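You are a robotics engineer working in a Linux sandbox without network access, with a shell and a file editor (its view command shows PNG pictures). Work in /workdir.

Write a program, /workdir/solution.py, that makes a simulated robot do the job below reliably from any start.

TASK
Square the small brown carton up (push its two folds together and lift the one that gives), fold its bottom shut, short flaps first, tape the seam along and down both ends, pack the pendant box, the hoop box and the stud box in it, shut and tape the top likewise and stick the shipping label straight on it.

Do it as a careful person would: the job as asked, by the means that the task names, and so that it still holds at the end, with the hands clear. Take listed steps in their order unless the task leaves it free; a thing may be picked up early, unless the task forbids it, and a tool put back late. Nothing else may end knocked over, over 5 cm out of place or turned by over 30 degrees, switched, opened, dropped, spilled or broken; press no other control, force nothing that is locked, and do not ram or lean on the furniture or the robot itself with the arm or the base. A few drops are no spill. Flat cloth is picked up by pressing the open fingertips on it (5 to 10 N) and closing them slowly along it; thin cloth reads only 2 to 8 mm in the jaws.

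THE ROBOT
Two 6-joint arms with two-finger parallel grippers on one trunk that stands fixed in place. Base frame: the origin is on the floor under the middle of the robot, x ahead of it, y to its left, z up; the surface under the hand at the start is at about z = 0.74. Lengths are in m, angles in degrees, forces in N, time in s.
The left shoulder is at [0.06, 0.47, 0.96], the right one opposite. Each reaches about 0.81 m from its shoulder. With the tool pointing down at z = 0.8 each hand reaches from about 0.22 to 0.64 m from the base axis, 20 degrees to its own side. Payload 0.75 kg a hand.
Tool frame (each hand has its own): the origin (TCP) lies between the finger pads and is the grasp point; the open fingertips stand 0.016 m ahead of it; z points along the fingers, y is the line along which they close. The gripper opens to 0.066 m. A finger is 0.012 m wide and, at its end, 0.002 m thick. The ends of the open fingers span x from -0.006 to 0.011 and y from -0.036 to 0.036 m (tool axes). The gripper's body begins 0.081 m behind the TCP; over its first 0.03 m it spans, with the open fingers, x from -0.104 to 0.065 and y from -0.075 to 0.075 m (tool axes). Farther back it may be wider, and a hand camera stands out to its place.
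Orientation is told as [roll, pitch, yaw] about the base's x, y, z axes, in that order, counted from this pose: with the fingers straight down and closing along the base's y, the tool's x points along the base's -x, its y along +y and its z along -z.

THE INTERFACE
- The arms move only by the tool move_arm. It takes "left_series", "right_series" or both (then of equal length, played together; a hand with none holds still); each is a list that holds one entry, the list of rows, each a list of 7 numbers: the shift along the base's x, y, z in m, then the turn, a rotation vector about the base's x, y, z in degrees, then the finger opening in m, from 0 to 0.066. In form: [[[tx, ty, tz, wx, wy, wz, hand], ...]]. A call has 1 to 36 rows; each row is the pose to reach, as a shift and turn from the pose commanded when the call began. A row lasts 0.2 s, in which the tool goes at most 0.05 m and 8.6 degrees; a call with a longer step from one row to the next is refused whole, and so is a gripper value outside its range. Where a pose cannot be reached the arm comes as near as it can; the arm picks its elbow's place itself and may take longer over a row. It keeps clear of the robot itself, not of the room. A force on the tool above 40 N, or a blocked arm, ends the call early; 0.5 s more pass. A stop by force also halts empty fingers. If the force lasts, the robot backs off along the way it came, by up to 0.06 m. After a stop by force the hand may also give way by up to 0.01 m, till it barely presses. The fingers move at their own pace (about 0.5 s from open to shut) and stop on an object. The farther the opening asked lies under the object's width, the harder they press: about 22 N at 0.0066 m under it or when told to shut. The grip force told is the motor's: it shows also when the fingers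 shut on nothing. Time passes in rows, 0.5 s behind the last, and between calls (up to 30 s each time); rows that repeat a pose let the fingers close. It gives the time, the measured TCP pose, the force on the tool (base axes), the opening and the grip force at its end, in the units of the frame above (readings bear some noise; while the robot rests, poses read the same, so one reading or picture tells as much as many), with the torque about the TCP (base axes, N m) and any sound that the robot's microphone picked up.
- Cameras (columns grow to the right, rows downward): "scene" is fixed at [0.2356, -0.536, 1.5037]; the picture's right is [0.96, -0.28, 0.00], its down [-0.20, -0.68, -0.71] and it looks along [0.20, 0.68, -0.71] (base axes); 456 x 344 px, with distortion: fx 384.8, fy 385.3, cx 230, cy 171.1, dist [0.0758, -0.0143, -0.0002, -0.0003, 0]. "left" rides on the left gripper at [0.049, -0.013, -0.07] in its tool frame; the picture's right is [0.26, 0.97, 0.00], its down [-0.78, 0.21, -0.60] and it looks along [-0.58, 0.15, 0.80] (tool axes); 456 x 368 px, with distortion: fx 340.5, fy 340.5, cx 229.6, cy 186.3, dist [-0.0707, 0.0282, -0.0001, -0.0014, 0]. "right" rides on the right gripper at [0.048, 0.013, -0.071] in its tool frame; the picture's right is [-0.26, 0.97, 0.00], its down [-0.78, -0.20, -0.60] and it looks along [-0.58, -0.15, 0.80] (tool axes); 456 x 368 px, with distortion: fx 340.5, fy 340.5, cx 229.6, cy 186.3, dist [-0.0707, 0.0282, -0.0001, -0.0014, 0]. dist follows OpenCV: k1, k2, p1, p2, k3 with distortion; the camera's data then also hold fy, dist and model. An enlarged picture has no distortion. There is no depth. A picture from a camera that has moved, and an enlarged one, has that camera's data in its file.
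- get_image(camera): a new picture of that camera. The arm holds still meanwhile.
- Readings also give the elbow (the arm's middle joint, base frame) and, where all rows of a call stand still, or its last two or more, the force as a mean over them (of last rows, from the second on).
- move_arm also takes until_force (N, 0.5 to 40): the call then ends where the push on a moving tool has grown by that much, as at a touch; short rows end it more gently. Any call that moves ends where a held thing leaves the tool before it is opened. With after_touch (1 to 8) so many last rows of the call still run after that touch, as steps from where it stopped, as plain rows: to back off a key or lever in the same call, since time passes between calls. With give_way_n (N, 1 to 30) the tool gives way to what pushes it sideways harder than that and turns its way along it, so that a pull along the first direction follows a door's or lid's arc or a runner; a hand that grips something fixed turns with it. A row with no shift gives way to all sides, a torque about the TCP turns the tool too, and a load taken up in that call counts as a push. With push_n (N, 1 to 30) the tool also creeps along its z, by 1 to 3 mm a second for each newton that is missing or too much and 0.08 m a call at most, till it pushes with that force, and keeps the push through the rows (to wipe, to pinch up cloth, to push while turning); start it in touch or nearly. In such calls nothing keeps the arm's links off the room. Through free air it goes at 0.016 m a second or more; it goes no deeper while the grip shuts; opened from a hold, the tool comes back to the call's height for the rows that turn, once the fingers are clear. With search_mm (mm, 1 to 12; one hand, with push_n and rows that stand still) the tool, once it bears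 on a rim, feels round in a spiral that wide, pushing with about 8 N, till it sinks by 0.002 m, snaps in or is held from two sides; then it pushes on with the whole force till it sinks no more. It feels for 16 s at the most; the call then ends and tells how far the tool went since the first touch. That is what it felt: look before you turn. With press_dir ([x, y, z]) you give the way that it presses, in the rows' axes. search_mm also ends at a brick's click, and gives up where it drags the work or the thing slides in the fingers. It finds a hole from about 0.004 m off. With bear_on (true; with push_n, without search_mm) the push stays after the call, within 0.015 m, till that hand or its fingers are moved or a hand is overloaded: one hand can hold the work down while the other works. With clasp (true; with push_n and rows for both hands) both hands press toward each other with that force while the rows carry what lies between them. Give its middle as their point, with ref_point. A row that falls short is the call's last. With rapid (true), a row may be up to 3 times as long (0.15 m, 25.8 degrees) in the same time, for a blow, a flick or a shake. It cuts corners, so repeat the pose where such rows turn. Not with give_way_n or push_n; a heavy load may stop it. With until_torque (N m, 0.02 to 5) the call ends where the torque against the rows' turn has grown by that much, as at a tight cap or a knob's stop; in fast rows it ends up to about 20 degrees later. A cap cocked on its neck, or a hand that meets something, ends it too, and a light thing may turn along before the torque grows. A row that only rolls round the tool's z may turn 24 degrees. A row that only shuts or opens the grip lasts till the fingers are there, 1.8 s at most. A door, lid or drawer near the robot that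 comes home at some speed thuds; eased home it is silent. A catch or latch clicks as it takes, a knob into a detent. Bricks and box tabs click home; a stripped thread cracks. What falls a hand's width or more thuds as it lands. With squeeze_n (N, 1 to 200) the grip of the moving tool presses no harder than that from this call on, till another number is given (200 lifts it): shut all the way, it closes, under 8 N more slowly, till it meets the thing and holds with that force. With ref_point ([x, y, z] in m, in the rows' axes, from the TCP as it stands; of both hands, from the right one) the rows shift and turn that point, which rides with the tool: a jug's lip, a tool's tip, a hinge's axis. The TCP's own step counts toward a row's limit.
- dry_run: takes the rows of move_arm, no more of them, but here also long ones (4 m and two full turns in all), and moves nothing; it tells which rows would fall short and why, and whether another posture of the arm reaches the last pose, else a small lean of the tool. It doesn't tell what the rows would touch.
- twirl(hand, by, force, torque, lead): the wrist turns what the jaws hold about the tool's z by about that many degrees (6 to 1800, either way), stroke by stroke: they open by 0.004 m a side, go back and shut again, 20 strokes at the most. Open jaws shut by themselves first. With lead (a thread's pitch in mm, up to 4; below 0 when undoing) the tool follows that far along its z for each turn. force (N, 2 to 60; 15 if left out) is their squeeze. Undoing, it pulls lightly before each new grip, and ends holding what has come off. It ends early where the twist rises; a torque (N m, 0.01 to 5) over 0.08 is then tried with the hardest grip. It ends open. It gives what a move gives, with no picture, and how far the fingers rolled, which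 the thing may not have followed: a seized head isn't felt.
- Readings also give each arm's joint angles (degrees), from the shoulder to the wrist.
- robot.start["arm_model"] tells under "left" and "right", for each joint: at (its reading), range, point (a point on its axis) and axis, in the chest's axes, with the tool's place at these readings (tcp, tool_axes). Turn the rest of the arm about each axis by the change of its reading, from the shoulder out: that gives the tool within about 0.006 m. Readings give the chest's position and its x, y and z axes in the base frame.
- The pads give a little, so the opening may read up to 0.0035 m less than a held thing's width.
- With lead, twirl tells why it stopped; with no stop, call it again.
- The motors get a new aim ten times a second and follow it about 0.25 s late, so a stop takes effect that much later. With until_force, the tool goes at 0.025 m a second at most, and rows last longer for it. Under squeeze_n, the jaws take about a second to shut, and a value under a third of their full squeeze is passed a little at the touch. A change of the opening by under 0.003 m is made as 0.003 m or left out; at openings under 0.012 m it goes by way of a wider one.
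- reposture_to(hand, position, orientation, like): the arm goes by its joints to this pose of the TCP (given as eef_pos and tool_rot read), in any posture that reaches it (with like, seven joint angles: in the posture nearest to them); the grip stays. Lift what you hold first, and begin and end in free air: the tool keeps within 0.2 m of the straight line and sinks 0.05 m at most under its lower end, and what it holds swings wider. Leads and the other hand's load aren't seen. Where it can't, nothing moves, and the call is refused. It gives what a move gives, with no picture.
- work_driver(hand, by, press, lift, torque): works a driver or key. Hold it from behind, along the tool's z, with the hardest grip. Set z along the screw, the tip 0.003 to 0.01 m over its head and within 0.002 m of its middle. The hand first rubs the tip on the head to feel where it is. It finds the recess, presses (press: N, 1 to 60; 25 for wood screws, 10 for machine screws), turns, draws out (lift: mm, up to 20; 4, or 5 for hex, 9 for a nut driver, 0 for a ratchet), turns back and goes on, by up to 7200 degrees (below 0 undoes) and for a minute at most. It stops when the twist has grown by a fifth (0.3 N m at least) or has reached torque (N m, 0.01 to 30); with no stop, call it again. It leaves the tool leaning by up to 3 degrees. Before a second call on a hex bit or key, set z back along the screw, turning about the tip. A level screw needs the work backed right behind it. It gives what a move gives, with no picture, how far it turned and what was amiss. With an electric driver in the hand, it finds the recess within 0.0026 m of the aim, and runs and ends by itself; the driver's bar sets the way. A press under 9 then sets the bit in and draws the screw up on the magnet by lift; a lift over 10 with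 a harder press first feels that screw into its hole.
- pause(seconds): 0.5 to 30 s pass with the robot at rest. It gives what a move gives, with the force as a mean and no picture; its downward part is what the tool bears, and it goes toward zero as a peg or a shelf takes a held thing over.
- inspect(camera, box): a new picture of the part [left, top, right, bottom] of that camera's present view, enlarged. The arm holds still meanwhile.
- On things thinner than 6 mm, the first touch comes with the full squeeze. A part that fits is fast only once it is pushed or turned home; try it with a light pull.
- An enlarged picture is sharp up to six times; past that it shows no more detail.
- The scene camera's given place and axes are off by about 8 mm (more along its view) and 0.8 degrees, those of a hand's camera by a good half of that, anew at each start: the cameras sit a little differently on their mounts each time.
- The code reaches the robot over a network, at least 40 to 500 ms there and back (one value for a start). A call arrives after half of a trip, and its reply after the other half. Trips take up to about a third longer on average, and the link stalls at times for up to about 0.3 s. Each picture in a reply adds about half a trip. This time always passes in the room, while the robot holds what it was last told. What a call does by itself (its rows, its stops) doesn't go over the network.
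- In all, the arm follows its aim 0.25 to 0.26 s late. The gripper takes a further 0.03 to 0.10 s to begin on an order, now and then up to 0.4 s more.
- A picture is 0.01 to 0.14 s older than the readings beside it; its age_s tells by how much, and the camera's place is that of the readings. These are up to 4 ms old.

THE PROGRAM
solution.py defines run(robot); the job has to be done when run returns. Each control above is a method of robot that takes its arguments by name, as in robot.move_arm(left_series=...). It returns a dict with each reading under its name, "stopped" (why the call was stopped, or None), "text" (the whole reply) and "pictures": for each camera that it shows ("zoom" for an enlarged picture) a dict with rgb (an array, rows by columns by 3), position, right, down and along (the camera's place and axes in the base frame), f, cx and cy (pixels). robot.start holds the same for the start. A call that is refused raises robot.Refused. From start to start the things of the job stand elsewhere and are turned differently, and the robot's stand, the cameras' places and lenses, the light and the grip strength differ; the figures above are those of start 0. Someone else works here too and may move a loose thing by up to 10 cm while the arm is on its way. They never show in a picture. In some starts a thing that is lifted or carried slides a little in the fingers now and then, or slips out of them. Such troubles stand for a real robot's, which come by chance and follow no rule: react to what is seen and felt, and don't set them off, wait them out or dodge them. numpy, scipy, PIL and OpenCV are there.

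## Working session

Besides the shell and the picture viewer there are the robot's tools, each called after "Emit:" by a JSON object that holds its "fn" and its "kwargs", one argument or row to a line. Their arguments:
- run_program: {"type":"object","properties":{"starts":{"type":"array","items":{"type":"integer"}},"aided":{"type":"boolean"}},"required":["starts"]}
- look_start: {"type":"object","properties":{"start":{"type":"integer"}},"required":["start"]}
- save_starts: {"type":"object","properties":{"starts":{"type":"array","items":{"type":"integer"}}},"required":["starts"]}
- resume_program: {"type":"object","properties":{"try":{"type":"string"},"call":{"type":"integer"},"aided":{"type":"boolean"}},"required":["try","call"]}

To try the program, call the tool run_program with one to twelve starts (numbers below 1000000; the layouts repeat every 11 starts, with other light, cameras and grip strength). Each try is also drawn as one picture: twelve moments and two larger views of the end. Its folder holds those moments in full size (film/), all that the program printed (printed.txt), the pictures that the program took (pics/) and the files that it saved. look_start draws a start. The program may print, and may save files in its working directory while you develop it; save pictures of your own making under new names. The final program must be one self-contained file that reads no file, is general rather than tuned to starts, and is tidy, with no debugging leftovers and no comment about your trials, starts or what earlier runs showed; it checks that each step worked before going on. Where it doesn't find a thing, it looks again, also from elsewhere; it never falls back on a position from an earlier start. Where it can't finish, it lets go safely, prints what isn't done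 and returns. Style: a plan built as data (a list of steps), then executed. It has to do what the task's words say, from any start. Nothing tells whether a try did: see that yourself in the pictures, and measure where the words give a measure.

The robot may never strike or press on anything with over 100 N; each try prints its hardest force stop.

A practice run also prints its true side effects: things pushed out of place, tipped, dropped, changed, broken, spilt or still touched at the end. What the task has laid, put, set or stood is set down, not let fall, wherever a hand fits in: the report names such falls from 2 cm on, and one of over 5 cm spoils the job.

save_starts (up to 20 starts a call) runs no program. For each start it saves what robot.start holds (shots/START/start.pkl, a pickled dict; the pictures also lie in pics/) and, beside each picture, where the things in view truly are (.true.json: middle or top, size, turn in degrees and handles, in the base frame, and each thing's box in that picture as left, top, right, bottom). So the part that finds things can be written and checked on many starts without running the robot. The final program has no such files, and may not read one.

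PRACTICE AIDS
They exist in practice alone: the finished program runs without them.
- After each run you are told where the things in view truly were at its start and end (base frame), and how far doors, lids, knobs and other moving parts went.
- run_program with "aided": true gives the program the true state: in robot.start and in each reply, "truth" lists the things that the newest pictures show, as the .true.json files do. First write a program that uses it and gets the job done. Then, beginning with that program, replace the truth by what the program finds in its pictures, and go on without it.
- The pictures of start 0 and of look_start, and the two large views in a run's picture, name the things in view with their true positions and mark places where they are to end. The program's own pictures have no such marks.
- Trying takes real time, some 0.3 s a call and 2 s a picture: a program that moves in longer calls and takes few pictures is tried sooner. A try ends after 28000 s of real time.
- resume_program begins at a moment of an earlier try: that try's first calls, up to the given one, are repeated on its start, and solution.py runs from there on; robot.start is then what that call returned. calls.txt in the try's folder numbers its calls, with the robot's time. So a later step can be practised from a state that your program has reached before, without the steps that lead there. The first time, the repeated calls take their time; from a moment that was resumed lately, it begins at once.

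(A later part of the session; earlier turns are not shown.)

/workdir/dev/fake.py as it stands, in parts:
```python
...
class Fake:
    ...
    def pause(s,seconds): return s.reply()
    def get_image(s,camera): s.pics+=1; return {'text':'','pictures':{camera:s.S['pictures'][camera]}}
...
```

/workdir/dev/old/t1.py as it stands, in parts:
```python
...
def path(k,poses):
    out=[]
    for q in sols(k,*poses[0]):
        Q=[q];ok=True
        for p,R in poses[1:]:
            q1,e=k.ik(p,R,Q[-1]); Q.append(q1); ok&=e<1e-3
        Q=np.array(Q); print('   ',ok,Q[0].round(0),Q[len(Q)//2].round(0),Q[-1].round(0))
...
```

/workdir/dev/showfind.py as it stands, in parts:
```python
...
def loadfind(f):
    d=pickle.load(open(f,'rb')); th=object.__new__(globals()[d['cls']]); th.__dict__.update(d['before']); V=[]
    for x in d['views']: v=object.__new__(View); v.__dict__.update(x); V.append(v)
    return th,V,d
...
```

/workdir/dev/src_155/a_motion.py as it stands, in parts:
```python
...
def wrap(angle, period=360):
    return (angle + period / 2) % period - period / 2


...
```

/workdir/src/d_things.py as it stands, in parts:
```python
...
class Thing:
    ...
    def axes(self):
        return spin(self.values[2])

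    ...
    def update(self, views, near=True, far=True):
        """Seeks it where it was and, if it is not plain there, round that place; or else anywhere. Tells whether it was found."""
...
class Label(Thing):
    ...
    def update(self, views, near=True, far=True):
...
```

```bash
cd /workdir && cat dev/aid.py; cat dev/sp.py; cat dev/x.py; grep -n "def stand_up" -A48 src/h_move.py
```

```text
"""practice aids: truth, marks, logs"""
import pickle, sys, glob, os, time, traceback
import numpy as np
np.set_printoptions(precision=3,suppress=True,linewidth=190)
for f in sorted(glob.glob('/workdir/src/[a-y]_*.py')): exec(compile(open(f).read(),f,'exec'))
from scipy.optimize import least_squares
class Dev: quiet=False; n=0; truth={}; gauge=(0,np.zeros(3)); data=[]; job=None; use_truth=(); finds=0; keep=True; verbose=(); show=(); tell=repr
def to_kin(t):
    t=dict(t); M=spin(Dev.gauge[0])
    for k in ('centre','top','pivot','handles'):
        if k in t: t[k]=np.array(t[k])@M.T+Dev.gauge[1]
    if 'axis' in t: t['axis']=M@t['axis']
    if 'yaw' in t: t['yaw']+=Dev.gauge[0]
    return t
def T_(name): return to_kin(Dev.truth[name])
_call=Bot.call
def call(s,name,**a):
    try: r=_call(s,name,**a)
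    except Failed as e: print('   refused',Dev.n,name,str(e)[-60:],np.round(a.get('position',0),3),np.round(a.get('like',0))); raise
    Dev.n+=1
    for t in r.get('truth') or []: Dev.truth[t['name'].replace('small brown ','')]=dict(t,n=Dev.n)
    for l in r['text'].split('\n'):
        if l and 'left_eef_pos' in r and not l.startswith(('left_','right_','time_s','chest','left joints allow','right joints allow','stopped: None','stops so far','taken')): print('   #',Dev.n,l[:130])
    return r
Bot.call=call
Hand.__repr__=lambda s:f"{s.side[0]} {s.pos} lag {np.round(s.lag*1000).astype(int)} F {np.round(s.force).astype(int)} w {s.width:.4f}"
def carton_from(truth):
    E={k[7:]:v for k,v in truth.items() if k.startswith('carton ') and 'pivot' in v}
    phi=[(180-v['now'] if k=='back wall' else v['now']) for k,v in E.items() if 'wall' in k]
    phi=phi[0] if phi else 90.
    c,s=cos(phi),sin(phi); a=np.array([0.1,0,0]); b=0.075*np.array([c,0,s]); v=np.array([0,1.,0]); n=np.array([s,0,-c])
    M={'right wall':(a-b,-v),'back wall':(a+b,-v),'left wall':(b-a,-v)}
    for nm,sg in (('bottom',-1),('top',1)):
        M[f'front {nm} flap']=(-b+sg*0.0457*v-[0,0,0.0015],sg*a/0.1); M[f'back {nm} flap']=(b+sg*0.0457*v+[0,0,0.002],-sg*a/0.1)
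        M[f'left {nm} flap']=(-a+sg*0.0418*v-0.002*n,-sg*b/0.075); M[f'right {nm} flap']=(a+sg*0.0418*v+0.002*n,sg*b/0.075)
    P=np.array([M[k][0] for k in E]); Q=np.array([E[k]['pivot'] for k in E])
    R=Rotation.align_vectors(np.vstack([Q-Q.mean(0),[0.03*np.array(E[k]['axis']) for k in E]]),np.vstack([P-P.mean(0),[0.03*M[k][1] for k in E]]))[0].as_matrix()
    return Q.mean(0)-R@P.mean(0),R,phi,{k:v['now'] for k,v in E.items() if 'flap' in k}
def true_carton():
    n=max(v['n'] for k,v in Dev.truth.items() if k.startswith('carton') and 'pivot' in v)
    return carton_from({k:to_kin(v) for k,v in Dev.truth.items() if v['n']>=n-2})
def true_values(th):
    if isinstance(th,Box): t=T_(th.name); return np.r_[t['centre'][:2],th.values[2]+wrap(t['yaw']-th.values[2],180)]
    if isinstance(th,Label): t=T_('shipping label'); return np.r_[t['centre'][:2],th.values[2]+wrap(t['yaw']+90-th.values[2],180)]
    if isinstance(th,Gun): t=T_('red tape gun'); return np.r_[(t['centre']+spin(t['yaw'])@[.0335,.01,0])[:2],t['yaw']]
    o,R,phi,fl=true_carton()
    if isinstance(th,Blank): return np.r_[(o-R@(0.075*np.array([cos(phi),0,sin(phi)])))[:2],heading(R[:,0]),phi]
    end='top' if R[2,1]>0 else 'bottom'; su=np.sign(R[:,0]@th.axes[:,0]); sn=np.sign(R[:,2]@np.cross(UP,su*R[:,0]))
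    names=['left','right'][::int(su)]+['front','back'][::int(sn)]
    return np.r_[o[:2],heading(su*R[:,0]),phi if su*sn>0 else 180-phi,[fl.get(f'{k} {end} flap',np.nan) for k in names]]
def C(tag='',look=True):
    """prints the true state of the carton"""
    if 'FAKE' in globals(): return
    if look and not Dev.quiet: Dev.job.bot.call('get_image',camera='scene')
    try: o,R,phi,fl=true_carton()
    except Exception: return print('  ',tag,'no truth')
    tip=np.degrees(np.arccos(abs(R[2]).max())); print(f" {tag} c",o,f'yaw {heading(R[:,0]):.0f}'+f' tip {tip:.0f}'*int(tip>1.5)+f' phi {phi:.0f}',' '.join(f"{k[0]}{k.split()[1][0].replace('b','B')}:{v:.0f}" for k,v in sorted(fl.items()) if abs(v)>2.5))
def Z(point,radius):
    if 'FAKE' not in globals(): Dev.job.eyes.zoom(np.array(point),radius)
def flat(v): return {k:(x.side if k=='hand' and x else x) for k,x in v.__dict__.items() if k not in('tones','slopes','hues')}
def watch(cls):
    inner=cls.update
    def update(th,views,*a,**k):
        before=dict(th.__dict__); t=time.process_time(); ok=inner(th,views,*a,**k)
        try: tv=true_values(th)
        except Exception: tv=None
        Dev.finds+=1
        if Dev.keep and len(views)<10: pickle.dump(dict(cls=type(th).__name__,before=before,views=[flat(v) for v in views],true=tv,found=th.values),open(f'find_{Dev.finds:03d}.pkl','wb'))
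        if len(views)<10:
            e='' if tv is None else np.round(np.nan_to_num(np.r_[(th.values-tv)[:2]*1000,wrap((th.values-tv)[2:])])).astype(int).tolist()
            print(f"  f{Dev.finds} {th.name[:6]} {''.join(v.hand.side[0] if v.hand else 's' for v in views)} q{th.quality:.2f}{'' if ok else ' NOT FOUND'}",th.values[:2],np.round(th.values[2:]).astype(int).tolist(),'err',e,f'{time.process_time()-t:.0f}s')
        if type(th).__name__ in Dev.use_truth and tv is not None: th.values=np.where(np.isnan(tv),th.values,tv); return True
        return ok
    cls.update=update
if 'FAKE' not in globals():
    watch(Thing); Label.update=(lambda u:lambda th,*a,**k:(u(th,*a,**k),len(a[0])<10 and Dev.truth and print('   refined',(th.values-true_values(th))*[1000,1000,1]))[0])(Label.update); _rf=Carton.read_fold
    def rf(th,v,k,*a):
        _rf(th,v,k,*a)
        try: print(f'  fold {k}: {th.folds[k]:.0f} true {true_values(th)[4+k]:.0f}')
        except Exception: print(f'  fold {k}: {th.folds[k]:.0f}')
    Carton.read_fold=rf
_play=Bot.play
def play_(s,tracks,*a,**o):
    ok=_play(s,tracks,*a,**o)
    st=[f for f in traceback.extract_stack() if '/src/' in f.filename]; names={f.name for f in st}
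    if names&set(Dev.verbose) and not names&{"touch","feel","settle","travel"} and 'FAKE' not in globals():
        f=[f for f in st if '/a_' not in f.filename][-1]; C(f'{Dev.n} {f.name[:6]}:{f.lineno} '+' '.join(map(Dev.tell,tracks))+' |')
    return ok
Bot.play=play_
_hop=Bot.hop; _mj=Bot.move_joints
def mj(s,h,goal):
    n=Dev.n; t=time.process_time(); q=h.q; _mj(s,h,goal)
    if time.process_time()-t>0.3 and 'plan' in Dev.show: print('   plan',[f.name for f in traceback.extract_stack() if '/src/' in f.filename][:2],h.side,q.round(),goal.round(),Dev.n-n,'hops %.1fs'%(time.process_time()-t))
Bot.move_joints=mj
def after(cls,name):
    inner=getattr(cls,name)
    def f(s,h,*a,**k):
        n=Dev.n; r=inner(s,h,*a,**k)
        if {f.name for f in traceback.extract_stack()}&set(Dev.verbose): C(f'{Dev.n} {name}({Dev.n-n}) {h} |')
        return r
    setattr(cls,name,f)
after(Bot,'touch'); after(Job,'feel'); after(Bot,'settle')
_pl=View.place
def pl(v,e):
    if not any(v is w for w in Dev.views): Dev.views=Dev.views[-3:]+[v]
    return _pl(v,e)
View.place=pl; Dev.views=[]
def draw(views,solids,name):
    out=[]
    for v in views:
        im=cv2.resize(v.rgb,None,fx=1.5,fy=1.5,interpolation=cv2.INTER_CUBIC)
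        for p in v.project(Edges(solids,v.eye,0.003).points(corners_of(solids))): cv2.circle(im,tuple(((p+.5)*1.5-.5).clip(-999,9999).round().astype(int)),1,(0,255,255),-1)
        out.append(cv2.copyMakeBorder(im,0,560-im.shape[0],0,0,0))
    cv2.imwrite(f'{name}_{Dev.n}.png',np.hstack(out)[...,::-1]); pickle.dump([flat(v) for v in views],open(f'{name}_{Dev.n}.pkl','wb'))
def G_(tag=''):
    """prints where the roller truly is"""
    if 'FAKE' in globals() or not Dev.truth: return
    J=Dev.job; hub,A=J.held_gun(); t=T_('red tape gun'); c=t['centre']; h=t['handles'][0]
    def res(x):
        R=turn(x)@A
        return np.r_[(c+R@[-0.0934,-0.017,0]-h)/0.0005,(np.degrees(np.arccos(R[2,2]))-t['tilt'])/0.4,wrap(heading(R[:,0])-t['yaw'])*np.hypot(R[0,0],R[1,0])/0.5,x/4]
    x=least_squares(res,np.zeros(3),loss='soft_l1').x; G=turn(x)@A; r=c+G@(ROLLER+[.0335,.01,0]); K=J.carton
    print('  ',tag,'roller',np.round(1000*(r-K.centre-0.006*UP)@K.axes).astype(int),'err',np.round(1000*(hub+A@ROLLER-r)@K.axes).astype(int),(-x@K.axes).round().astype(int),'th %.0f'%atan(G[:,0]@K.axes[:,0],-G[2,0]),'axis u,z',np.degrees(G[:,2]@K.axes)[[0,2]].round().astype(int))
if hasattr(Job,'sight_gun'):
    _sg=Job.sight_gun
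    def sg(s,v,sp):
        if 'FAKE' in globals(): return
        if len(v)>1 and not Dev.quiet:
            keep=s.gun_grip
            for w in v: _sg(s,[w],sp); G_('only %s'%('r' if w.hand else 's')); s.hold_gun(*keep)
        _sg(s,v,sp); draw(v,placed(GUN,*s.held_gun()),'gun'); G_('sight grip %s tau %.0f'%(s.gun_grip[0],atan(s.gun_grip[1][0,2],-s.gun_grip[1][2,2])))
    _tg=Job.take_gun
    def tg(s):
        _tg(s)
        if 'FAKE' not in globals() and not Dev.quiet: s.eyes.look(s.left); G_('taken, grip %.0f'%s.left.reading('grip_force'))
    Job.take_gun=tg; Job.sight_gun=sg; _roll=Job.roll
    def roll(s,*a):
        heard=_roll(s,*a)
        if Dev.quiet: hub,A=s.held_gun(); print('  ',Dev.n,np.round(a[-1],3),'F',s.left.force.round(),'est',np.round(1000*s.roller()).astype(int),'th %.0f'%atan(A[:,0]@s.carton.axes[:,0],-A[2,0]),'aside %.0f'%(1000*s.aside),repr(heard))
        elif 'roll' in Dev.show and 'FAKE' not in globals(): Z(s.on_carton(a[-1][0]*.8,0,0.05),0.2); G_(f'{Dev.n} {np.round(a[-1],3)} F {s.left.force.round()}'); s.hold and print('      right',s.right)
        return heard
    Job.roll=roll
KEYS=('command','way','sag','w','p','R','q','offset','load','taken')
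def freeze(x):
    if isinstance(x,(Thing,Block)): return ('obj',type(x).__name__,dict(x.__dict__))
    if isinstance(x,Hand): return ('hand',x.side)
    if isinstance(x,dict): return {k:freeze(v) for k,v in x.items()}
    if isinstance(x,tuple): return tuple(map(freeze,x))
    return x
def thaw(x,job):
    if isinstance(x,tuple) and x and isinstance(x[0],str) and x[0]=='obj': o=object.__new__(globals()[x[1]]); o.__dict__.update(x[2]); return o
    if isinstance(x,tuple) and x and isinstance(x[0],str) and x[0]=='hand': return getattr(job,x[1])
    if isinstance(x,dict): return {k:thaw(v,job) for k,v in x.items()}
    if isinstance(x,tuple): return tuple(thaw(v,job) for v in x)
    return x
def key(last): return '%.2f_%.4f_%.4f'%(last['time_s'],last['left_eef_pos'][0],last['right_eef_pos'][1])
def mark(job,k):
    pickle.dump(dict(k=k,dev={a:getattr(Dev,a) for a in('n','truth','gauge','finds')},errors=job.eyes.errors,blocks=freeze(B.blocks),job=freeze({a:v for a,v in job.__dict__.items() if a not in('bot','eyes','hands','left','right')}),**{h.side:{a:getattr(h,a) for a in KEYS} for h in B.hands}),open(f'mark_{k:02d}_{key(B.last)}.pkl','wb'))
def restore(job,f):
    d=pickle.load(open(f,'rb')); d['dev']['n']+=Dev.n
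    for a,v in d['dev'].items(): setattr(Dev,a,v)
    job.__dict__.update(thaw(d['job'],job)); job.bot.blocks=thaw(d['blocks'],job); job.eyes.errors=d['errors']; job.eyes.whole.place(d['errors'])
    for h in job.hands:
        h.__dict__.update(d[h.side])
        if not len(h.load): h.load=NOTHING
    for b in job.bot.blocks.values(): b.centre=np.atleast_2d(b.centre)[:,:2]; b.axes=b.axes[:2,:2]
    for n,b in job.boxes.items(): b.hue=BOX_HUES[n]
    job.left.taken=job.left.taken or (getattr(job,'gun_taken',None) if len(job.left.load) else None)
    return d['k']+1
def set_gauge(job):
    th=[*job.boxes.values(),job.label,job.gun,job.blank]; P=np.array([true_values(t) for t in th[:5]]); Q=np.array([t.values[:2] for t in th[:5]]); P=P[:,:2]
    a,b=P-P.mean(0),Q-Q.mean(0); ang=atan((a[:,0]*b[:,1]-a[:,1]*b[:,0]).sum(),(a*b).sum()); Dev.gauge=ang,np.r_[Q.mean(0)-spin(ang)[:2,:2]@P.mean(0),0]
    print('gauge %.1f'%ang,Dev.gauge[1],*[f'| {t.name[:4]} q{t.quality:.2f} {1000*norm((t.values-true_values(t))[:2]):.0f}mm {wrap((t.values-true_values(t))[2]):.0f}d' for t in th])
def run(robot):
    if 'FAKE' in globals(): return run_(robot)
    out=sys.stdout; sys.stdout=open('log.txt','w',buffering=1)
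    try: run_(robot)
    finally: sys.stdout=out; print(*[l[:200] for l in open('log.txt').read().split('\n') if l.startswith(('STOP','RETRY','END'))],sep='\n')
def run_(robot):
    job=Dev.job=Job(robot); first=0
    if robot.start['time_s']>0 and 'FAKE' not in globals():
        me=np.array([float(x) for x in key(robot.start).split('_')]); F=sorted(glob.glob('/workdir/runs/*/mark_[0-9]*.pkl'))[::-1]
        D=[abs((np.array([float(x) for x in f[:-4].split('_')[-3:]])-me)*[1,300,300]).sum() for f in F]
        print('resumed',F[int(np.argmin(D))][14:36],'%.2f'%min(D)); first=restore(job,F[int(np.argmin(D))]); first=FIRST or first
    k=first; tries={}
    while k<min(len(STEPS),UNTIL+1):
        try: getattr(job,STEPS[k][1])(*STEPS[k][2:])
        except Exception as e:
            st=STEPS[k][0]; tries[st]=tries.get(st,0)+1; end=not isinstance(e,Failed) or tries[st]>=Dev.attempts or 'FAKE' in globals()
            print('STOP' if end else 'RETRY',Dev.n,STEPS[k][1:],repr(e)[:130],*[f'{os.path.basename(f.filename)[0]}:{f.lineno}' for f in traceback.extract_tb(e.__traceback__)[1:] if '/src/' in f.filename]); C()
            if end: return
            job.let_go()
            k=[s[0] for s in STEPS].index(st); continue
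        if k==0:
            if Dev.truth: set_gauge(job)
            print('edge %.3f'%job.edge,'tip',job.label.tip[:2],'leaflet %.2f display %.2f'%(job.bot.blocks['leaflet'].centre[0,0]-.25,job.bot.blocks['display'].centre[0,0]-.2))
        mark(job,k)
        if STEPS[k][1] in('pack','stick_label') and 'FAKE' not in globals() and Dev.truth: C(); (B_ if STEPS[k][1]=='pack' else L_)()
        k+=1
    print('END t %.0f'%job.bot.last['time_s'])
STEPS=[(n,*s) for n,(w,ss) in enumerate(PLAN) for s in ss]; Dev.attempts=3
def S_(name,nth=0): return [k for k,s in enumerate(STEPS) if s[1]==name][nth]
UNTIL=99; FIRST=None
def why(bot,hand,poses,ignore=(),margin=0.008):
    dense=densify([(poses[0][0],poses[0][1],0)],[poses],0.03,8)[0]; qs=hand.postures(*poses[0][:2])
    if not qs: print('   why: no ik at first pose',poses[0][0])
    for q in qs:
        path=np.array(hand.follow(q,dense)); m,r=hand.balls(path)
        c={n:(round(1000*d.min()),*map(int,np.unravel_index(d.argmin(),d.shape))) for n,b in bot.blocks.items() if n not in ignore for d in [b.distance(m)-r] if d.min()<margin}
        print('   why:',hand.side,len(path),'of',len(dense),'q',path.min(0).round(),path.max(0).round(),c)
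_tr=Bot.travel
def tr(s,h,poses,*a):
    if s.posture_for(h,poses,*a) is None: why(s,h,poses,*a)
    return _tr(s,h,poses,*a)
Bot.travel=tr
_ap=Bench.approach
def ap(s,thing,route,options,ignore=(),**k):
    if 'why' in Dev.show and s.choose(route,options,(thing.name,*ignore)) is None:
        for o in options[:4]: why(s.bot,o[0],route(*o),(thing.name,*ignore))
    return _ap(s,thing,route,options,ignore,**k)
Bench.approach=ap
def B_(tag=''):
    """prints the boxes in the carton's axes"""
    if 'FAKE' in globals(): return
    J=Dev.job; K=J.carton
    print('  ',tag,*[f"| {n[:4]} {np.round(1000*((t['centre']-at_height(K.centre,TABLE))@K.axes)).astype(int)} y{wrap(t['yaw']-K.values[2]-90,180):.0f} t{t['tilt']} a{Dev.n-t['n']}" for n in J.boxes for t in [T_(n)] if norm((t['centre']-K.centre)[:2])<.2])
def L_(tag=''):
    if 'FAKE' in globals(): return
    K=Dev.job.carton; t=T_('shipping label'); print('  ',tag,'label',np.round(1000*(t['centre']-K.centre-.006*UP)@K.axes).astype(int),'yaw %.1f'%wrap(t['yaw']+90-K.values[2],180),t['tilt'],t.get('foot_top_z'),'a',Dev.n-t['n'])
if 'FAKE' not in globals():
    _un=Job.unevenness
    def un(s): r=_un(s); print('   uneven %.2f'%r); return r
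    Job.unevenness=un
_sp=Job.span
def sp(s):
    r=_sp(s); C(f'span {1000*r:.1f} z {1000*(s.right.pos[2]-Dev.z0):.1f} F {s.right.force.round()}'); return r
Job.span=sp
_tt=Job.touch_table
def tt(s,h,*a): _tt(s,h,*a); Dev.z0=h.pos[2]
Job.touch_table=tt
UNTIL=99
63:    def stand_up(self):
64-        """Stands the open carton on its top flaps, with its bottom up."""
65-        blank, place = self.blank, self.work_place()
66-
67-        def route():
68-            middle = blank.centre + CARD * UP + arc(blank.values[3], blank.axes[:, 0], HALF_WIDE)
69-            start = np.array([max(middle[0], 0.335), place[1], -90])
70-            rolling = [rolled(start + (place - start) * angle / 90, angle) for angle in range(0, 91, 10)]
71-            return carried([(middle, blank.axes, 15), *rolling])
72-
73-        self.clasp(blank, route, 0.022)
74-        self.carton.values = np.r_[place, 90, 0, 0, 0, 0]
75-        self.find(self.carton)
76-
77-    def turn_over(self):
78-        """Turns the carton onto its taped bottom. Its open flaps swing away from the robot, short of the label."""
79-        carton, (near, far) = self.carton, np.minimum(self.label.tip[0] - np.array([0.155, 0.11]), 0.37)
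80-
81-        def place(angle):
82-            return np.array([np.interp(angle, [-70, -20], [far, near]), 0.09, -94])
83-
84-        self.clasp(carton, lambda: carried([rolled(carton.values, 90),
85-                                            *[rolled(place(angle), angle) for angle in range(90, -91, -10)]]))
86-        carton.legs, carton.bent, carton.taped, carton.values = False, False, 0, np.r_[place(-90), 90, 0, 0, 0, 0]
87-        self.find(carton)
88-
89-    def shove(self, place):
90-        """Carries the carton elsewhere while it stands on its flaps, and slides it there once it stands on its bottom."""
91-        carton = self.carton
92-
93-        def route():
94-            stops = [rolled(values, 90 if carton.legs else -90) for values in (carton.values, place)]
95-            return carried(stops) if carton.legs else [*stops, stops[-1]]
96-
97-        self.clasp(carton, route, opening=0.012 if carton.legs else OPEN)
98-        carton.values = np.r_[place, carton.values[3:]]
99-        self.find(carton)
100-
101-    def keep_at(self, place, leeway):
102-        for slack in (1, 1, 1.5, 2):
103-            if np.all(abs(self.carton.values[:3] - place) < slack * np.array(leeway)):
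104-                return
105-            self.shove(place)
106-        raise Failed('the carton does not get into place')
107-
108-    def place_for_folding(self):
109-        self.see_folds(FOLD_STATES if self.carton.bent else FOLD_STATES[:1])
110-        self.keep_at(self.work_place(), [0.02, 0.018, 6])
111-
```

```bash
cd /workdir && cat runs/162_start1079/pics/235_zoom.json; echo; grep -n "inspect" runs/162_start1079/calls.txt | sed -n 1,26p | tr '\n' ';'; echo; ls runs/162_start1079/pics | grep zoom.png | head -26 | tr '\n' ' '; sed -n 75,125p src/d_things.py
```

```text
{"position": [-0.5355, -0.4437, 1.6503], "right": [0.5305, -0.8477, 0.0], "down": [-0.4877, -0.3052, -0.8179], "along": [0.6934, 0.4339, -0.5753], "f": 1166.8, "cx": 205.0, "cy": -3.6, "age_s": 0.089}
8:8 9.6 s inspect;9:9 9.9 s inspect;10:10 10.1 s inspect;11:11 10.4 s inspect;87:87 149.0 s inspect;103:103 171.2 s inspect;115:115 188.4 s inspect;118:118 191.6 s inspect;131:131 209.7 s inspect;135:135 213.8 s inspect;137:137 219.9 s inspect;146:146 236.9 s inspect;179:179 280.2 s inspect;201:201 328.7 s inspect;208:208 344.3 s inspect;211:211 355.6 s inspect;214:214 365.9 s inspect;218:218 377.7 s inspect;221:221 391.0 s inspect;230:230 410.5 s inspect;233:233 423.5 s inspect;242:242 442.5 s inspect;277:277 503.7 s inspect;286:286 522.8 s inspect;298:298 549.0 s inspect;303:303 557.2 s inspect;
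009_zoom.png 010_zoom.png 011_zoom.png 012_zoom.png 107_zoom.png 125_zoom.png 139_zoom.png 142_zoom.png 157_zoom.png 161_zoom.png 164_zoom.png 174_zoom.png 210_zoom.png 235_zoom.png 242_zoom.png 246_zoom.png 249_zoom.png 254_zoom.png 257_zoom.png 267_zoom.png 271_zoom.png 280_zoom.png 318_zoom.png 327_zoom.png 340_zoom.png 345_zoom.png         views = [view for view in views if view.shows(view.project(point), 15)]
        return sorted(views, key=lambda view: norm(view.project(point) - np.divide(view.size, 2)))[:6]

    def score(self, views, values):
        score = agreement(views, self.shape(values), self.masked)
        if self.hue is not None:
            spots = np.array(list(itertools.product(*np.outer(self.patch, np.linspace(-1, 1, 7)), [0])))
            points = at_height(values, self.level) + spots @ spin(values[2]).T
            score *= min(1, 3.5 * likeness(views, points, self.hue, self.masked).mean())
        return score

    def best(self, views, values, reach, turns, step, count=2):
        views = self.facing(views, at_height(values, self.level))
        fits = [fit(views, self.shape, guess, self.spread, self.masked)
                for guess in sweep(views, self.shape, values, reach, turns, step, self.masked, count if views else 0)]
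        return max([(self.score(views, found), found) for found in fits], key=lambda pair: pair[0], default=(0, values))

    def anywhere(self, views, within=2.0):
        alike = likeness(views, GRID + self.level * UP, self.hue) * (norm(GRID - at_height(self.values, 0)) < within)
        return [self.best(views, place, 0.024, self.turns, 0.004) for place in peaks(alike, 4)]

    def around(self, views):
        return self.anywhere(views, 0.17)

    def update(self, views, near=True, far=True):
        """Seeks it where it was and, if it is not plain there, round that place; or else anywhere. Tells whether it was found."""
        if near:
            results = [self.best(views, self.values, self.stray, np.arange(-9, 10, 3.0), self.stray / 8)]
            if views and far and results[0][0] < self.sure:
                results += [(score - 0.08, values) for score, values in self.around(views)]
        else:
            results = self.anywhere(views)
        self.quality, values = max(results, key=lambda pair: pair[0], default=(0, None))
        if self.quality >= self.enough:
            self.values = values
        return self.quality >= self.enough


class Box(Thing):
    size, level, patch, enough, sure = BOX, LID, (0.038, 0.021), 0.48, 0.66

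    def __init__(self, name):
        super().__init__(name)
        self.hue = BOX_HUES[name]

    def shape(self, values):
        return placed([slab(*np.outer(self.size, [-0.5, 0.5]))], at_height(values, TABLE + self.size[2] / 2), spin(values[2]))


class TippedBox(Box):
    """A box that has got onto its long side."""
```

```bash
cd /workdir && cat > solution.py <<'E'
def run(robot):
    for k in range(3):
        r=robot.get_image(camera='scene')
        print([(t['name'][-12:],t.get('now')) for t in r.get('truth') or [] if 'wall' in t['name']])
        robot.pause(seconds=5)
E
grep -n "inspect" runs/162_start1076/calls.txt | sed -n 1,22p | tr '\n' ';'; echo; ls runs/162_start1076/pics | grep zoom.png | head -22 | tr '\n' ' '
```

```text
7:7 7.0 s inspect;8:8 7.2 s inspect;9:9 7.3 s inspect;10:10 7.4 s inspect;86:86 136.1 s inspect;103:103 158.2 s inspect;119:119 178.4 s inspect;140:140 204.8 s inspect;142:142 209.0 s inspect;151:151 222.8 s inspect;154:154 226.6 s inspect;163:163 236.7 s inspect;166:166 240.5 s inspect;175:175 250.3 s inspect;208:208 286.4 s inspect;233:233 333.6 s inspect;240:240 347.7 s inspect;247:247 362.9 s inspect;259:259 382.5 s inspect;264:264 390.2 s inspect;272:272 402.9 s inspect;288:288 422.9 s inspect;
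008_zoom.png 009_zoom.png 010_zoom.png 011_zoom.png 105_zoom.png 124_zoom.png 142_zoom.png 166_zoom.png 168_zoom.png 178_zoom.png 182_zoom.png 191_zoom.png 195_zoom.png 204_zoom.png 240_zoom.png 268_zoom.png 275_zoom.png 283_zoom.png 296_zoom.png 301_zoom.png 310_zoom.png 327_zoom.png 
```

Emit:
{"fn": "resume_program", "kwargs": {
  "try": "162_start1079",
  "call": 201,
  "aided": true
}}

```text
start 1079: the program ran to its end; ended at 347 s after 6 calls; force stops 0; side effects: none; picture: runs/163_start1079/film.png
truly, at the start (base frame, m): pendant box middle [0.272, -0.022, 0.757], turned 99.0 degrees; small brown carton inside top [0.376, 0.25, 0.818], turned -82.0 degrees; hoop box middle [0.381, -0.129, 0.757], turned -95.0 degrees; stud box middle [0.269, -0.157, 0.757], turned 151.0 degrees; shipping label middle [0.536, -0.104, 0.815], turned -77.0 degrees; small brown carton left wall middle [0.412, 0.28, 0.748], turned to 2.0 degrees (shut 90.0, open 0.0); small brown carton left bottom flap middle [0.332, 0.269, 0.748], turned to 0.0 degrees (shut 90.0, open 0.0); small brown carton front bottom flap middle [0.332, 0.243, 0.742], turned to 0.0 degrees (shut 90.0, open 0.0); small brown carton left top flap middle [0.491, 0.292, 0.748], turned to 0.0 degrees (shut 90.0, open 0.0); small brown carton front top flap middle [0.498, 0.268, 0.742], turned to 0.0 degrees (shut 90.0, open 0.0); label feeder middle [0.573, -0.095, 0.777], turned -77.0 degrees; small brown carton back wall middle [0.437, 0.107, 0.751], turned to 178.0 degrees (shut 90.0, open 0.0); small brown carton back bottom flap middle [0.354, 0.095, 0.751], turned to 0.0 degrees (shut 90.0, open 0.0); black fan pendant middle [0.505, -0.315, 0.77], turned -90.0 degrees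; small brown carton back top flap middle [0.52, 0.12, 0.751], turned to 0.0 degrees (shut 90.0, open 0.0); small brown carton right bottom flap middle [0.362, 0.071, 0.744], turned to -0.0 degrees (shut 90.0, open 0.0)
truly, at the end (base frame, m): small brown carton middle [0.327, 0.087, 0.742], turned -85.0 degrees; pendant box middle [0.308, -0.379, 0.757], turned 90.0 degrees; hoop box middle [0.309, -0.49, 0.757], turned -90.0 degrees; shipping label middle [0.536, -0.104, 0.815], turned -77.0 degrees; small brown carton left wall middle [0.32, 0.177, 0.818], turned to 80.8 degrees (shut 90.0, open 0.0); small brown carton left top flap middle [0.399, 0.183, 0.818], turned to 0.0 degrees (shut 90.0, open 0.0); small brown carton left bottom flap middle [0.24, 0.171, 0.818], turned to 0.0 degrees (shut 90.0, open 0.0); small brown carton right wall middle [0.336, -0.026, 0.817], turned to 80.8 degrees (shut 90.0, open 0.0); small brown carton right bottom flap middle [0.256, -0.032, 0.817], turned to -0.0 degrees (shut 90.0, open 0.0); red tape gun middle [0.404, 0.504, 0.769], turned 10.0 degrees; small brown carton right top flap middle [0.415, -0.02, 0.817], turned to -0.0 degrees (shut 90.0, open 0.0); small brown carton back wall middle [0.329, 0.064, 0.894], turned to 99.2 degrees (shut 90.0, open 0.0); small brown carton back top flap middle [0.412, 0.07, 0.894], turned to 0.0 degrees (shut 90.0, open 0.0); small brown carton back bottom flap middle [0.245, 0.057, 0.894], turned to 0.0 degrees (shut 90.0, open 0.0); black fan pendant middle [0.505, -0.315, 0.77], turned -90.0 degrees; small brown carton front top flap middle [0.41, 0.094, 0.742], turned to 0.1 degrees (shut 90.0, open 0.0)
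truly, parts that move: small brown carton left wall turns from 90 (shut) to 0 (open) degrees: 2 at the start, 2 to 135 on the way, 80.8 at the end; small brown carton left bottom flap turns from 90 (shut) to 0 (open) degrees: 0 at the start, 0 to 0 on the way, 0 at the end; small brown carton front bottom flap turns from 90 (shut) to 0 (open) degrees: 0 at the start, 0 to 0.1 on the way, 0.1 at the end; small brown carton left top flap turns from 90 (shut) to 0 (open) degrees: 0 at the start, 0 to 0 on the way, 0 at the end; small brown carton front top flap turns from 90 (shut) to 0 (open) degrees: 0 at the start, 0 to 0.1 on the way, 0.1 at the end; small brown carton back wall turns from 90 (shut) to 0 (open) degrees: 178 at the start, 45 to 178 on the way, 99.2 at the end; small brown carton back bottom flap turns from 90 (shut) to 0 (open) degrees: 0 at the start, 0 to 0 on the way, 0 at the end; small brown carton back top flap turns from 90 (shut) to 0 (open) degrees: 0 at the start, 0 to 0 on the way, 0 at the end
[('on left wall', 80.8), ('n right wall', 80.8), ('on back wall', 99.2)]
[('on left wall', 80.8), ('n right wall', 80.8), ('on back wall', 99.2)]
[('on left wall', 80.8), ('n right wall', 80.8), ('on back wall', 99.2)]
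```

```bash
cd /workdir && cat > dev/x.py <<'E'
UNTIL=S_('overbend')
E
dev/build.sh dev; cat dev/build.sh; cat solution.py | head; ls dev
```

```text
#!/bin/bash
# build.sh: the real solution.py; build.sh dev: the harness
cd /workdir
if [ "$1" = dev ]; then cp dev/harness.py solution.py; else cat src/0_head.txt src/[a-y]_*.py > solution.py; cp solution.py dev/built_$(date +%H%M).py; wc -l solution.py; fi
import sys; sys.path.insert(0,'/workdir/dev')
exec(open('/workdir/dev/aid.py').read())
exec(open('/workdir/dev/x.py').read())
__pycache__
aid.py
all.sh
build.sh
built_0139.py
built_0234.py
built_0257.py
built_0352.py
built_0507.py
built_0642.py
built_0826.py
built_0913.py
built_1002.py
built_1101.py
built_1104.py
built_now.py
cal.py
crop.py
data.py
dig.py
ed.py
fake.py
fakes.py
finds.py
harness.py
judge.py
k1.py
labelmap.py
last.sh
lay.py
leaf.py
lf.py
lg.sh
look.py
mont.py
off.py
old
probe.py
qs.py
rec.py
rect.py
refit.py
rollmap.py
seq.py
show.sh
showfind.py
solution_131.py
solution_137.py
solution_147.py
solution_152.py
solution_155.py
solution_162.py
sp.py
src_152
src_155
st.py
st2.py
st3.py
stiff.py
t.sh
t5.py
t_comp.py
t_gap.py
t_gun.py
t_occ.py
t_reach.py
t_reach2.py
t_swing.py
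t_tape.py
t_travel.py
tl.sh
trace.py
unused.py
wrap.py
x.py
x049.py
x055.py
x057.py
x065.py
x068.py
x_tipped.py
```

Emit:
{"fn": "run_program", "kwargs": {
  "starts": [1079,1076],
  "aided": true
}}

```text
start 1079: the program ran to its end; ended at 338 s after 205 calls; force stops 0; side effects: none; picture: runs/164_start1079/film.png
truly, at the start (base frame, m): pendant box middle [0.272, -0.022, 0.757], turned 99.0 degrees; small brown carton inside top [0.376, 0.25, 0.818], turned -82.0 degrees; hoop box middle [0.381, -0.129, 0.757], turned -95.0 degrees; stud box middle [0.269, -0.157, 0.757], turned 151.0 degrees; shipping label middle [0.536, -0.104, 0.815], turned -77.0 degrees; small brown carton left wall middle [0.412, 0.28, 0.748], turned to 2.0 degrees (shut 90.0, open 0.0); small brown carton left bottom flap middle [0.332, 0.269, 0.748], turned to 0.0 degrees (shut 90.0, open 0.0); small brown carton front bottom flap middle [0.332, 0.243, 0.742], turned to 0.0 degrees (shut 90.0, open 0.0); small brown carton left top flap middle [0.491, 0.292, 0.748], turned to 0.0 degrees (shut 90.0, open 0.0); small brown carton front top flap middle [0.498, 0.268, 0.742], turned to 0.0 degrees (shut 90.0, open 0.0); label feeder middle [0.573, -0.095, 0.777], turned -77.0 degrees; small brown carton back wall middle [0.437, 0.107, 0.751], turned to 178.0 degrees (shut 90.0, open 0.0); small brown carton back bottom flap middle [0.354, 0.095, 0.751], turned to 0.0 degrees (shut 90.0, open 0.0); black fan pendant middle [0.505, -0.315, 0.77], turned -90.0 degrees; small brown carton back top flap middle [0.52, 0.12, 0.751], turned to 0.0 degrees (shut 90.0, open 0.0); small brown carton right bottom flap middle [0.362, 0.071, 0.744], turned to -0.0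 degrees (shut 90.0, open 0.0)
truly, at the end (base frame, m): small brown carton middle [0.325, 0.088, 0.742], turned -86.0 degrees; pendant box middle [0.31, -0.38, 0.757], turned 90.0 degrees; small brown carton inside top [0.285, 0.085, 0.818], turned -86.0 degrees; hoop box middle [0.31, -0.489, 0.757], turned -91.0 degrees; shipping label middle [0.536, -0.104, 0.815], turned -77.0 degrees; small brown carton left wall middle [0.319, 0.177, 0.818], turned to 80.4 degrees (shut 90.0, open 0.0); small brown carton left top flap middle [0.399, 0.182, 0.818], turned to 0.0 degrees (shut 90.0, open 0.0); small brown carton left bottom flap middle [0.239, 0.172, 0.818], turned to 0.0 degrees (shut 90.0, open 0.0); small brown carton right wall middle [0.332, -0.026, 0.817], turned to 80.4 degrees (shut 90.0, open 0.0); red tape gun middle [0.404, 0.504, 0.769], turned 10.0 degrees; small brown carton right bottom flap middle [0.252, -0.032, 0.817], turned to 0.0 degrees (shut 90.0, open 0.0); small brown carton right top flap middle [0.412, -0.021, 0.817], turned to -0.0 degrees (shut 90.0, open 0.0); small brown carton back wall middle [0.326, 0.063, 0.893], turned to 99.6 degrees (shut 90.0, open 0.0); small brown carton back top flap middle [0.41, 0.068, 0.893], turned to 0.0 degrees (shut 90.0, open 0.0); small brown carton back bottom flap middle [0.243, 0.057, 0.893], turned to 0.0 degrees (shut 90.0, open 0.0); black fan pendant middle [0.505, -0.315, 0.77], turned -90.0 degrees
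truly, parts that move: small brown carton left wall turns from 90 (shut) to 0 (open) degrees: 2 at the start, 2 to 135 on the way, 80.4 at the end; small brown carton left bottom flap turns from 90 (shut) to 0 (open) degrees: 0 at the start, 0 to 0 on the way, 0 at the end; small brown carton front bottom flap turns from 90 (shut) to 0 (open) degrees: 0 at the start, 0 to 0.2 on the way, 0.2 at the end; small brown carton left top flap turns from 90 (shut) to 0 (open) degrees: 0 at the start, 0 to 0 on the way, 0 at the end; small brown carton front top flap turns from 90 (shut) to 0 (open) degrees: 0 at the start, 0 to 0.1 on the way, 0.1 at the end; small brown carton back wall turns from 90 (shut) to 0 (open) degrees: 178 at the start, 45 to 178 on the way, 99.6 at the end; small brown carton back bottom flap turns from 90 (shut) to 0 (open) degrees: 0 at the start, 0 to 0 on the way, 0 at the end; small brown carton back top flap turns from 90 (shut) to 0 (open) degrees: 0 at the start, 0 to 0 on the way, 0 at the end
END t 338

start 1076: the program ran to its end; ended at 314 s after 214 calls; force stops 0; side effects: none; picture: runs/164_start1076/film.png
truly, at the start (base frame, m): pendant box middle [0.392, 0.043, 0.757], turned -158.0 degrees; small brown carton inside top [0.349, 0.346, 0.819], turned -92.0 degrees; hoop box middle [0.362, -0.093, 0.757], turned 152.0 degrees; stud box middle [0.539, -0.011, 0.757], turned 48.0 degrees; shipping label middle [0.658, 0.084, 0.815], turned -90.0 degrees; small brown carton left wall middle [0.389, 0.37, 0.748], turned to 2.0 degrees (shut 90.0, open 0.0); small brown carton left bottom flap middle [0.31, 0.372, 0.748], turned to 0.0 degrees (shut 90.0, open 0.0); small brown carton front bottom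 flap middle [0.305, 0.347, 0.742], turned to -0.0 degrees (shut 90.0, open 0.0); small brown carton left top flap middle [0.469, 0.368, 0.748], turned to 0.0 degrees (shut 90.0, open 0.0); small brown carton front top flap middle [0.473, 0.342, 0.742], turned to -0.0 degrees (shut 90.0, open 0.0); small brown carton back wall middle [0.385, 0.195, 0.751], turned to 178.0 degrees (shut 90.0, open 0.0); small brown carton back bottom flap middle [0.301, 0.197, 0.751], turned to 0.0 degrees (shut 90.0, open 0.0); small brown carton back top flap middle [0.469, 0.193, 0.751], turned to 0.0 degrees (shut 90.0, open 0.0); small brown carton right wall middle [0.384, 0.169, 0.744], turned to 2.0 degrees (shut 90.0, open 0.0); small brown carton right bottom flap middle [0.304, 0.172, 0.744], turned to -0.0 degrees (shut 90.0, open 0.0); small brown carton right top flap middle [0.464, 0.168, 0.744], turned to -0.0 degrees (shut 90.0, open 0.0)
truly, at the end (base frame, m): small brown carton middle [0.378, 0.092, 0.742], turned -87.0 degrees; small brown carton inside top [0.338, 0.089, 0.818], turned -87.0 degrees; shipping label middle [0.658, 0.084, 0.815], turned -90.0 degrees; small brown carton left wall middle [0.373, 0.18, 0.818], turned to 80.0 degrees (shut 90.0, open 0.0); small brown carton left top flap middle [0.453, 0.185, 0.818], turned to 0.0 degrees (shut 90.0, open 0.0); small brown carton left bottom flap middle [0.293, 0.176, 0.818], turned to 0.0 degrees (shut 90.0, open 0.0); small brown carton right wall middle [0.384, -0.023, 0.817], turned to 80.0 degrees (shut 90.0, open 0.0); small brown carton right bottom flap middle [0.304, -0.027, 0.817], turned to -0.0 degrees (shut 90.0, open 0.0); small brown carton right top flap middle [0.464, -0.019,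 0.817], turned to -0.0 degrees (shut 90.0, open 0.0); small brown carton back wall middle [0.379, 0.066, 0.893], turned to 100.0 degrees (shut 90.0, open 0.0); black fan pendant middle [0.555, -0.215, 0.77], turned -90.0 degrees; small brown carton back bottom flap middle [0.295, 0.061, 0.893], turned to 0.0 degrees (shut 90.0, open 0.0); small brown carton back top flap middle [0.463, 0.07, 0.893], turned to 0.0 degrees (shut 90.0, open 0.0); gold fan pendant middle [0.591, -0.215, 0.77], turned -90.0 degrees; small brown carton front top flap middle [0.462, 0.096, 0.742], turned to 0.1 degrees (shut 90.0, open 0.0); small brown carton front bottom flap middle [0.294, 0.087, 0.742], turned to 0.1 degrees (shut 90.0, open 0.0)
truly, parts that move: small brown carton left wall turns from 90 (shut) to 0 (open) degrees: 2 at the start, 2 to 135 on the way, 80 at the end; small brown carton left bottom flap turns from 90 (shut) to 0 (open) degrees: 0 at the start, 0 to 0 on the way, 0 at the end; small brown carton front bottom flap turns from 90 (shut) to 0 (open) degrees: -0 at the start, -0 to 0.1 on the way, 0.1 at the end; small brown carton left top flap turns from 90 (shut) to 0 (open) degrees: 0 at the start, 0 to 0 on the way, 0 at the end; small brown carton front top flap turns from 90 (shut) to 0 (open) degrees: -0 at the start, -0 to 0.1 on the way, 0.1 at the end; small brown carton back wall turns from 90 (shut) to 0 (open) degrees: 178 at the start, 45 to 178 on the way, 100 at the end; small brown carton back bottom flap turns from 90 (shut) to 0 (open) degrees: 0 at the start, 0 to 0 on the way, 0 at the end; small brown carton back top flap turns from 90 (shut) to 0 (open) degrees: 0 at the start, 0 to 0 on the way, 0 at the end
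END t 314
```

```bash
cd /workdir && dev/build.sh >/dev/null; for s in 1079 1076; do tail -12 runs/164_start$s/log.txt | cut -c1-200; done; cat dev/refit.py dev/showfind.py; grep -h -B2 "overbend',) done" runs/1[2-6]*/log.txt | grep " f[0-9]* carton" | cut -c1-130 | tail -50
```

```text
  f12 pendan sr q0.86 [ 0.314 -0.38 ] [91] err [0, 1, 1] 0s
== 1 ('clear_boxes',) done: call 134 t 214 rss 249
  f13 carton s q0.62 [0.417 0.255] [-81, 2] err [-2, 1, 0, 0] 2s
== 2 ('see_blank',) done: call 136 t 218 rss 249
  f14 carton sl q0.63 [0.418 0.252] [-81, 1] err [-1, -2, 0, -1] 3s
  f15 carton sl q0.59 [0.328 0.039] [-87, 1] err [2, 0, -1, -1] 3s
== 3 ('slide_blank',) done: call 149 t 244 rss 253
  f16 carton sr q0.66 [0.322 0.045] [-88, 27] err [-3, -2, 0, 1] 9s
== 4 ('lift_fold',) done: call 184 t 294 rss 253
  f17 carton s q0.56 [0.324 0.078] [-85, 83] err [-4, -8, 1, 3] 5s
== 5 ('overbend',) done: call 205 t 338 rss 253
END t 338
  f14 stud b r q0.83 [ 0.315 -0.382] [90] err [1, 0, 0] 0s
== 1 ('clear_boxes',) done: call 143 t 206 rss 186
  f15 carton s q0.81 [0.378 0.344] [-91, 1] err [0, -3, 0, -1] 0s
== 2 ('see_blank',) done: call 145 t 208 rss 211
  f16 carton sl q0.69 [0.379 0.346] [-91, 1] err [0, -1, 0, -1] 1s
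  f17 carton sl q0.71 [0.358 0.048] [-90, 1] err [1, -1, 0, -1] 1s
== 3 ('slide_blank',) done: call 158 t 228 rss 186
  f18 carton sr q0.53 [0.362 0.058] [-89, 26] err [1, -1, 0, 1] 8s
== 4 ('lift_fold',) done: call 193 t 273 rss 186
  f19 carton s q0.59 [0.37  0.075] [-87, 86] err [3, -19, 0, 6] 5s
== 5 ('overbend',) done: call 214 t 314 rss 186
END t 314
"""refit.py cls run... : redoes all finds of a class"""
__name__='x'; exec(open('/workdir/dev/finds.py').read())
for run in sys.argv[2:]:
    for f in sorted(glob.glob(f'/workdir/runs/{run}*/find_*.pkl')):
        d=pickle.load(open(f,'rb'))
        if d['cls']!=sys.argv[1] or d['true'] is None: continue
        spec=f.split('/')[-2]+'/'+f[-7:-4]; th,V,tv=load(spec); t=time.time(); ok=th.update(V,far=False)
        E=lambda v:np.nan_to_num(np.r_[(v-tv)[:2]*1000,wrap((v-tv)[2:])]).round().astype(int).tolist()
        print(spec,'q%.2f'%th.quality,E(th.values),'was',E(d['found'])[:3],'%.1fs'%(time.time()-t))
import sys,glob,pickle; import numpy as np
for f in sorted(glob.glob('/workdir/src/[a-y]_*.py')): exec(compile(open(f).read(),f,'exec'))
np.set_printoptions(precision=3,suppress=True,linewidth=190)
def loadfind(f):
    d=pickle.load(open(f,'rb')); th=object.__new__(globals()[d['cls']]); th.__dict__.update(d['before']); V=[]
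    for x in d['views']: v=object.__new__(View); v.__dict__.update(x); V.append(v)
    return th,V,d
if __name__=='__main__':
    rows=[]
    for a in sys.argv[1:]:
        r,n=a.split(':'); th,V,d=loadfind(f'runs/{r}/find_{int(n):03d}.pkl'); out=[]
        for v in V:
            im=v.rgb.copy(); im[v.arms]=im[v.arms]//2+np.array([0,0,60],np.uint8)
            for vals,c in ((d['found'],(255,0,0)),(np.nan_to_num(d['true']),(0,255,255))):
                S=th.shape(vals)
                for p in v.project(Edges(S,v.eye,0.005).points(corners_of(S))): cv2.circle(im,tuple(p.round().clip(-999,9999).astype(int)),1,c,-1)
            out.append(cv2.resize(im,(456,360)))
        rows+=out
    while len(rows)%4: rows.append(rows[0]*0)
    cv2.imwrite('pics/m.png',np.vstack([np.hstack(rows[i:i+4]) for i in range(0,len(rows),4)])[...,::-1])
  f19 carton s q0.61 [0.323 0.105] [-84, 78] err [0, 3, 1, -1] 4s
  f20 carton s q0.61 [0.323 0.077] [-85, 84] err [1, -11, 1, 4] 0s
  f21 carton s q0.62 [0.32  0.086] [-83, 79] err [1, 0, 0, -2] 5s
  f23 carton s q0.69 [0.337 0.071] [-90, 82] err [0, -7, 0, 1] 0s
  f19 carton s q0.58 [0.348 0.08 ] [-83, 81] err [2, -1, 0, 1] 4s
  f21 carton s q0.55 [0.329 0.077] [-84, 82] err [1, -4, 0, 1] 5s
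  f20 carton s q0.58 [0.331 0.099] [-87, 79] err [-2, 1, 0, -2] 5s
  f21 carton s q0.58 [0.33  0.081] [-90, 84] err [0, -14, 1, 5] 4s
  f24 carton s q0.55 [0.356 0.049] [-84, 93] err [6, -32, -1, 12] 4s
  f22 carton s q0.61 [0.357 0.073] [-85, 84] err [1, -13, 0, 5] 0s
  f21 carton s q0.73 [0.322 0.087] [-87, 81] err [-1, -1, 1, 0] 5s
  f22 carton s q0.65 [0.358 0.079] [-87, 82] err [0, -6, 0, 3] 0s
  f20 carton s q0.68 [0.326 0.089] [-85, 91] err [-1, -4, 0, 0] 6s
  f20 carton s q0.65 [0.329 0.081] [-85, 86] err [0, -15, -1, 3] 0s
  f20 carton s q0.62 [0.328 0.08 ] [-86, 86] err [0, -16, 0, 4] 0s
  f25 carton s q0.72 [0.33  0.087] [-92, 83] err [0, -8, -1, 1] 0s
  f17 carton s q0.66 [0.326 0.092] [-86, 80] err [-1, -1, 0, 0] 5s
  f20 carton s q0.72 [0.356 0.085] [-83, 81] err [-1, -5, 0, 2] 0s
  f23 carton s q0.67 [0.358 0.091] [-82, 77] err [0, 3, 1, -2] 5s
  f19 carton s q0.60 [0.339 0.094] [-91, 82] err [5, -2, 0, 1] 5s
  f24 carton s q0.71 [0.334 0.097] [-94, 81] err [2, 0, 0, -1] 5s
  f19 carton s q0.59 [0.37  0.075] [-87, 86] err [3, -19, 0, 6] 5s
  f17 carton s q0.56 [0.324 0.078] [-85, 83] err [-4, -8, 1, 3] 5s
```

```bash
cd /workdir && cat > dev/ob.py <<'E'
__name__='x'; exec(open('/workdir/dev/showfind.py').read())
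import re,time
from multiprocessing import Pool
cases=[]
for lg in sorted(glob.glob('runs/*/log.txt')):
    if int(lg.split('/')[1][:3])<90: continue
    L=open(lg).read().split('\n')
    for i,l in enumerate(L):
        if "('overbend',) done" in l:
            m=[re.match(r'\s+f(\d+) carton',x) for x in L[max(0,i-3):i]]; m=[x for x in m if x]
            if m:
                f=lg[:-7]+'find_%03d.pkl'%int(m[-1][1])
                if os.path.exists(f) if (os:=__import__('os')) else 0: cases.append(f)
def one(f):
    out=[]
    th,V,d=loadfind(f)
    if d['true'] is None or d['before']['values'][3]!=86: return None
    tv=d['true']; b=th.values.copy(); u=th.axes[:,0]
    E=lambda v:np.r_[(v-tv)[:2]*1000,wrap((v-tv)[2:])].round().astype(int).tolist()
    s=f"{f[5:18]} true {tv[3]:.0f} moved {1000*(tv-b)[:2]@u[:2]:.0f} {wrap(tv[2]-b[2]):.0f} was {E(d['found'])}"
    for sh,a in eval(sys.argv[1]):
        th.values=np.r_[b[:2]-sh*u[:2],b[2],a]; ok=th.update(V); s+=f' | q{th.quality:.2f} {E(th.values)}'
    return s
with Pool(4) as p:
    for s in p.map(one,cases):
        if s: print(s)
E
nproc; time python3 dev/ob.py '[(0.035,80)]'
```

```text
2Traceback (most recent call last):
  File "/workdir/dev/ob.py", line 25, in <module>
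    for s in p.map(one,cases):
             ~~~~~^^^^^^^^^^^
    return self._map_async(func, iterable, mapstar, chunksize).get()
           ~~~~~~~~~~~~~~~~~~~~~~~~~~~~~~~~~~~~~~~~~~~~~~~~~~~~~~~^^
    raise self._value
    put(task)
    ~~~^^^^^^
    self._send_bytes(_ForkingPickler.dumps(obj))
                     ~~~~~~~~~~~~~~~~~~~~~^^^^^
    cls(buf, protocol).dump(obj)
    ~~~~~~~~~~~~~~~~~~~~~~~^^^^^
_pickle.PicklingError: Can't pickle <function one at 0x7f1789ac13a0>: import of module 'x' failed

real	0m0.569s
user	0m0.637s
sys	0m0.110s
```

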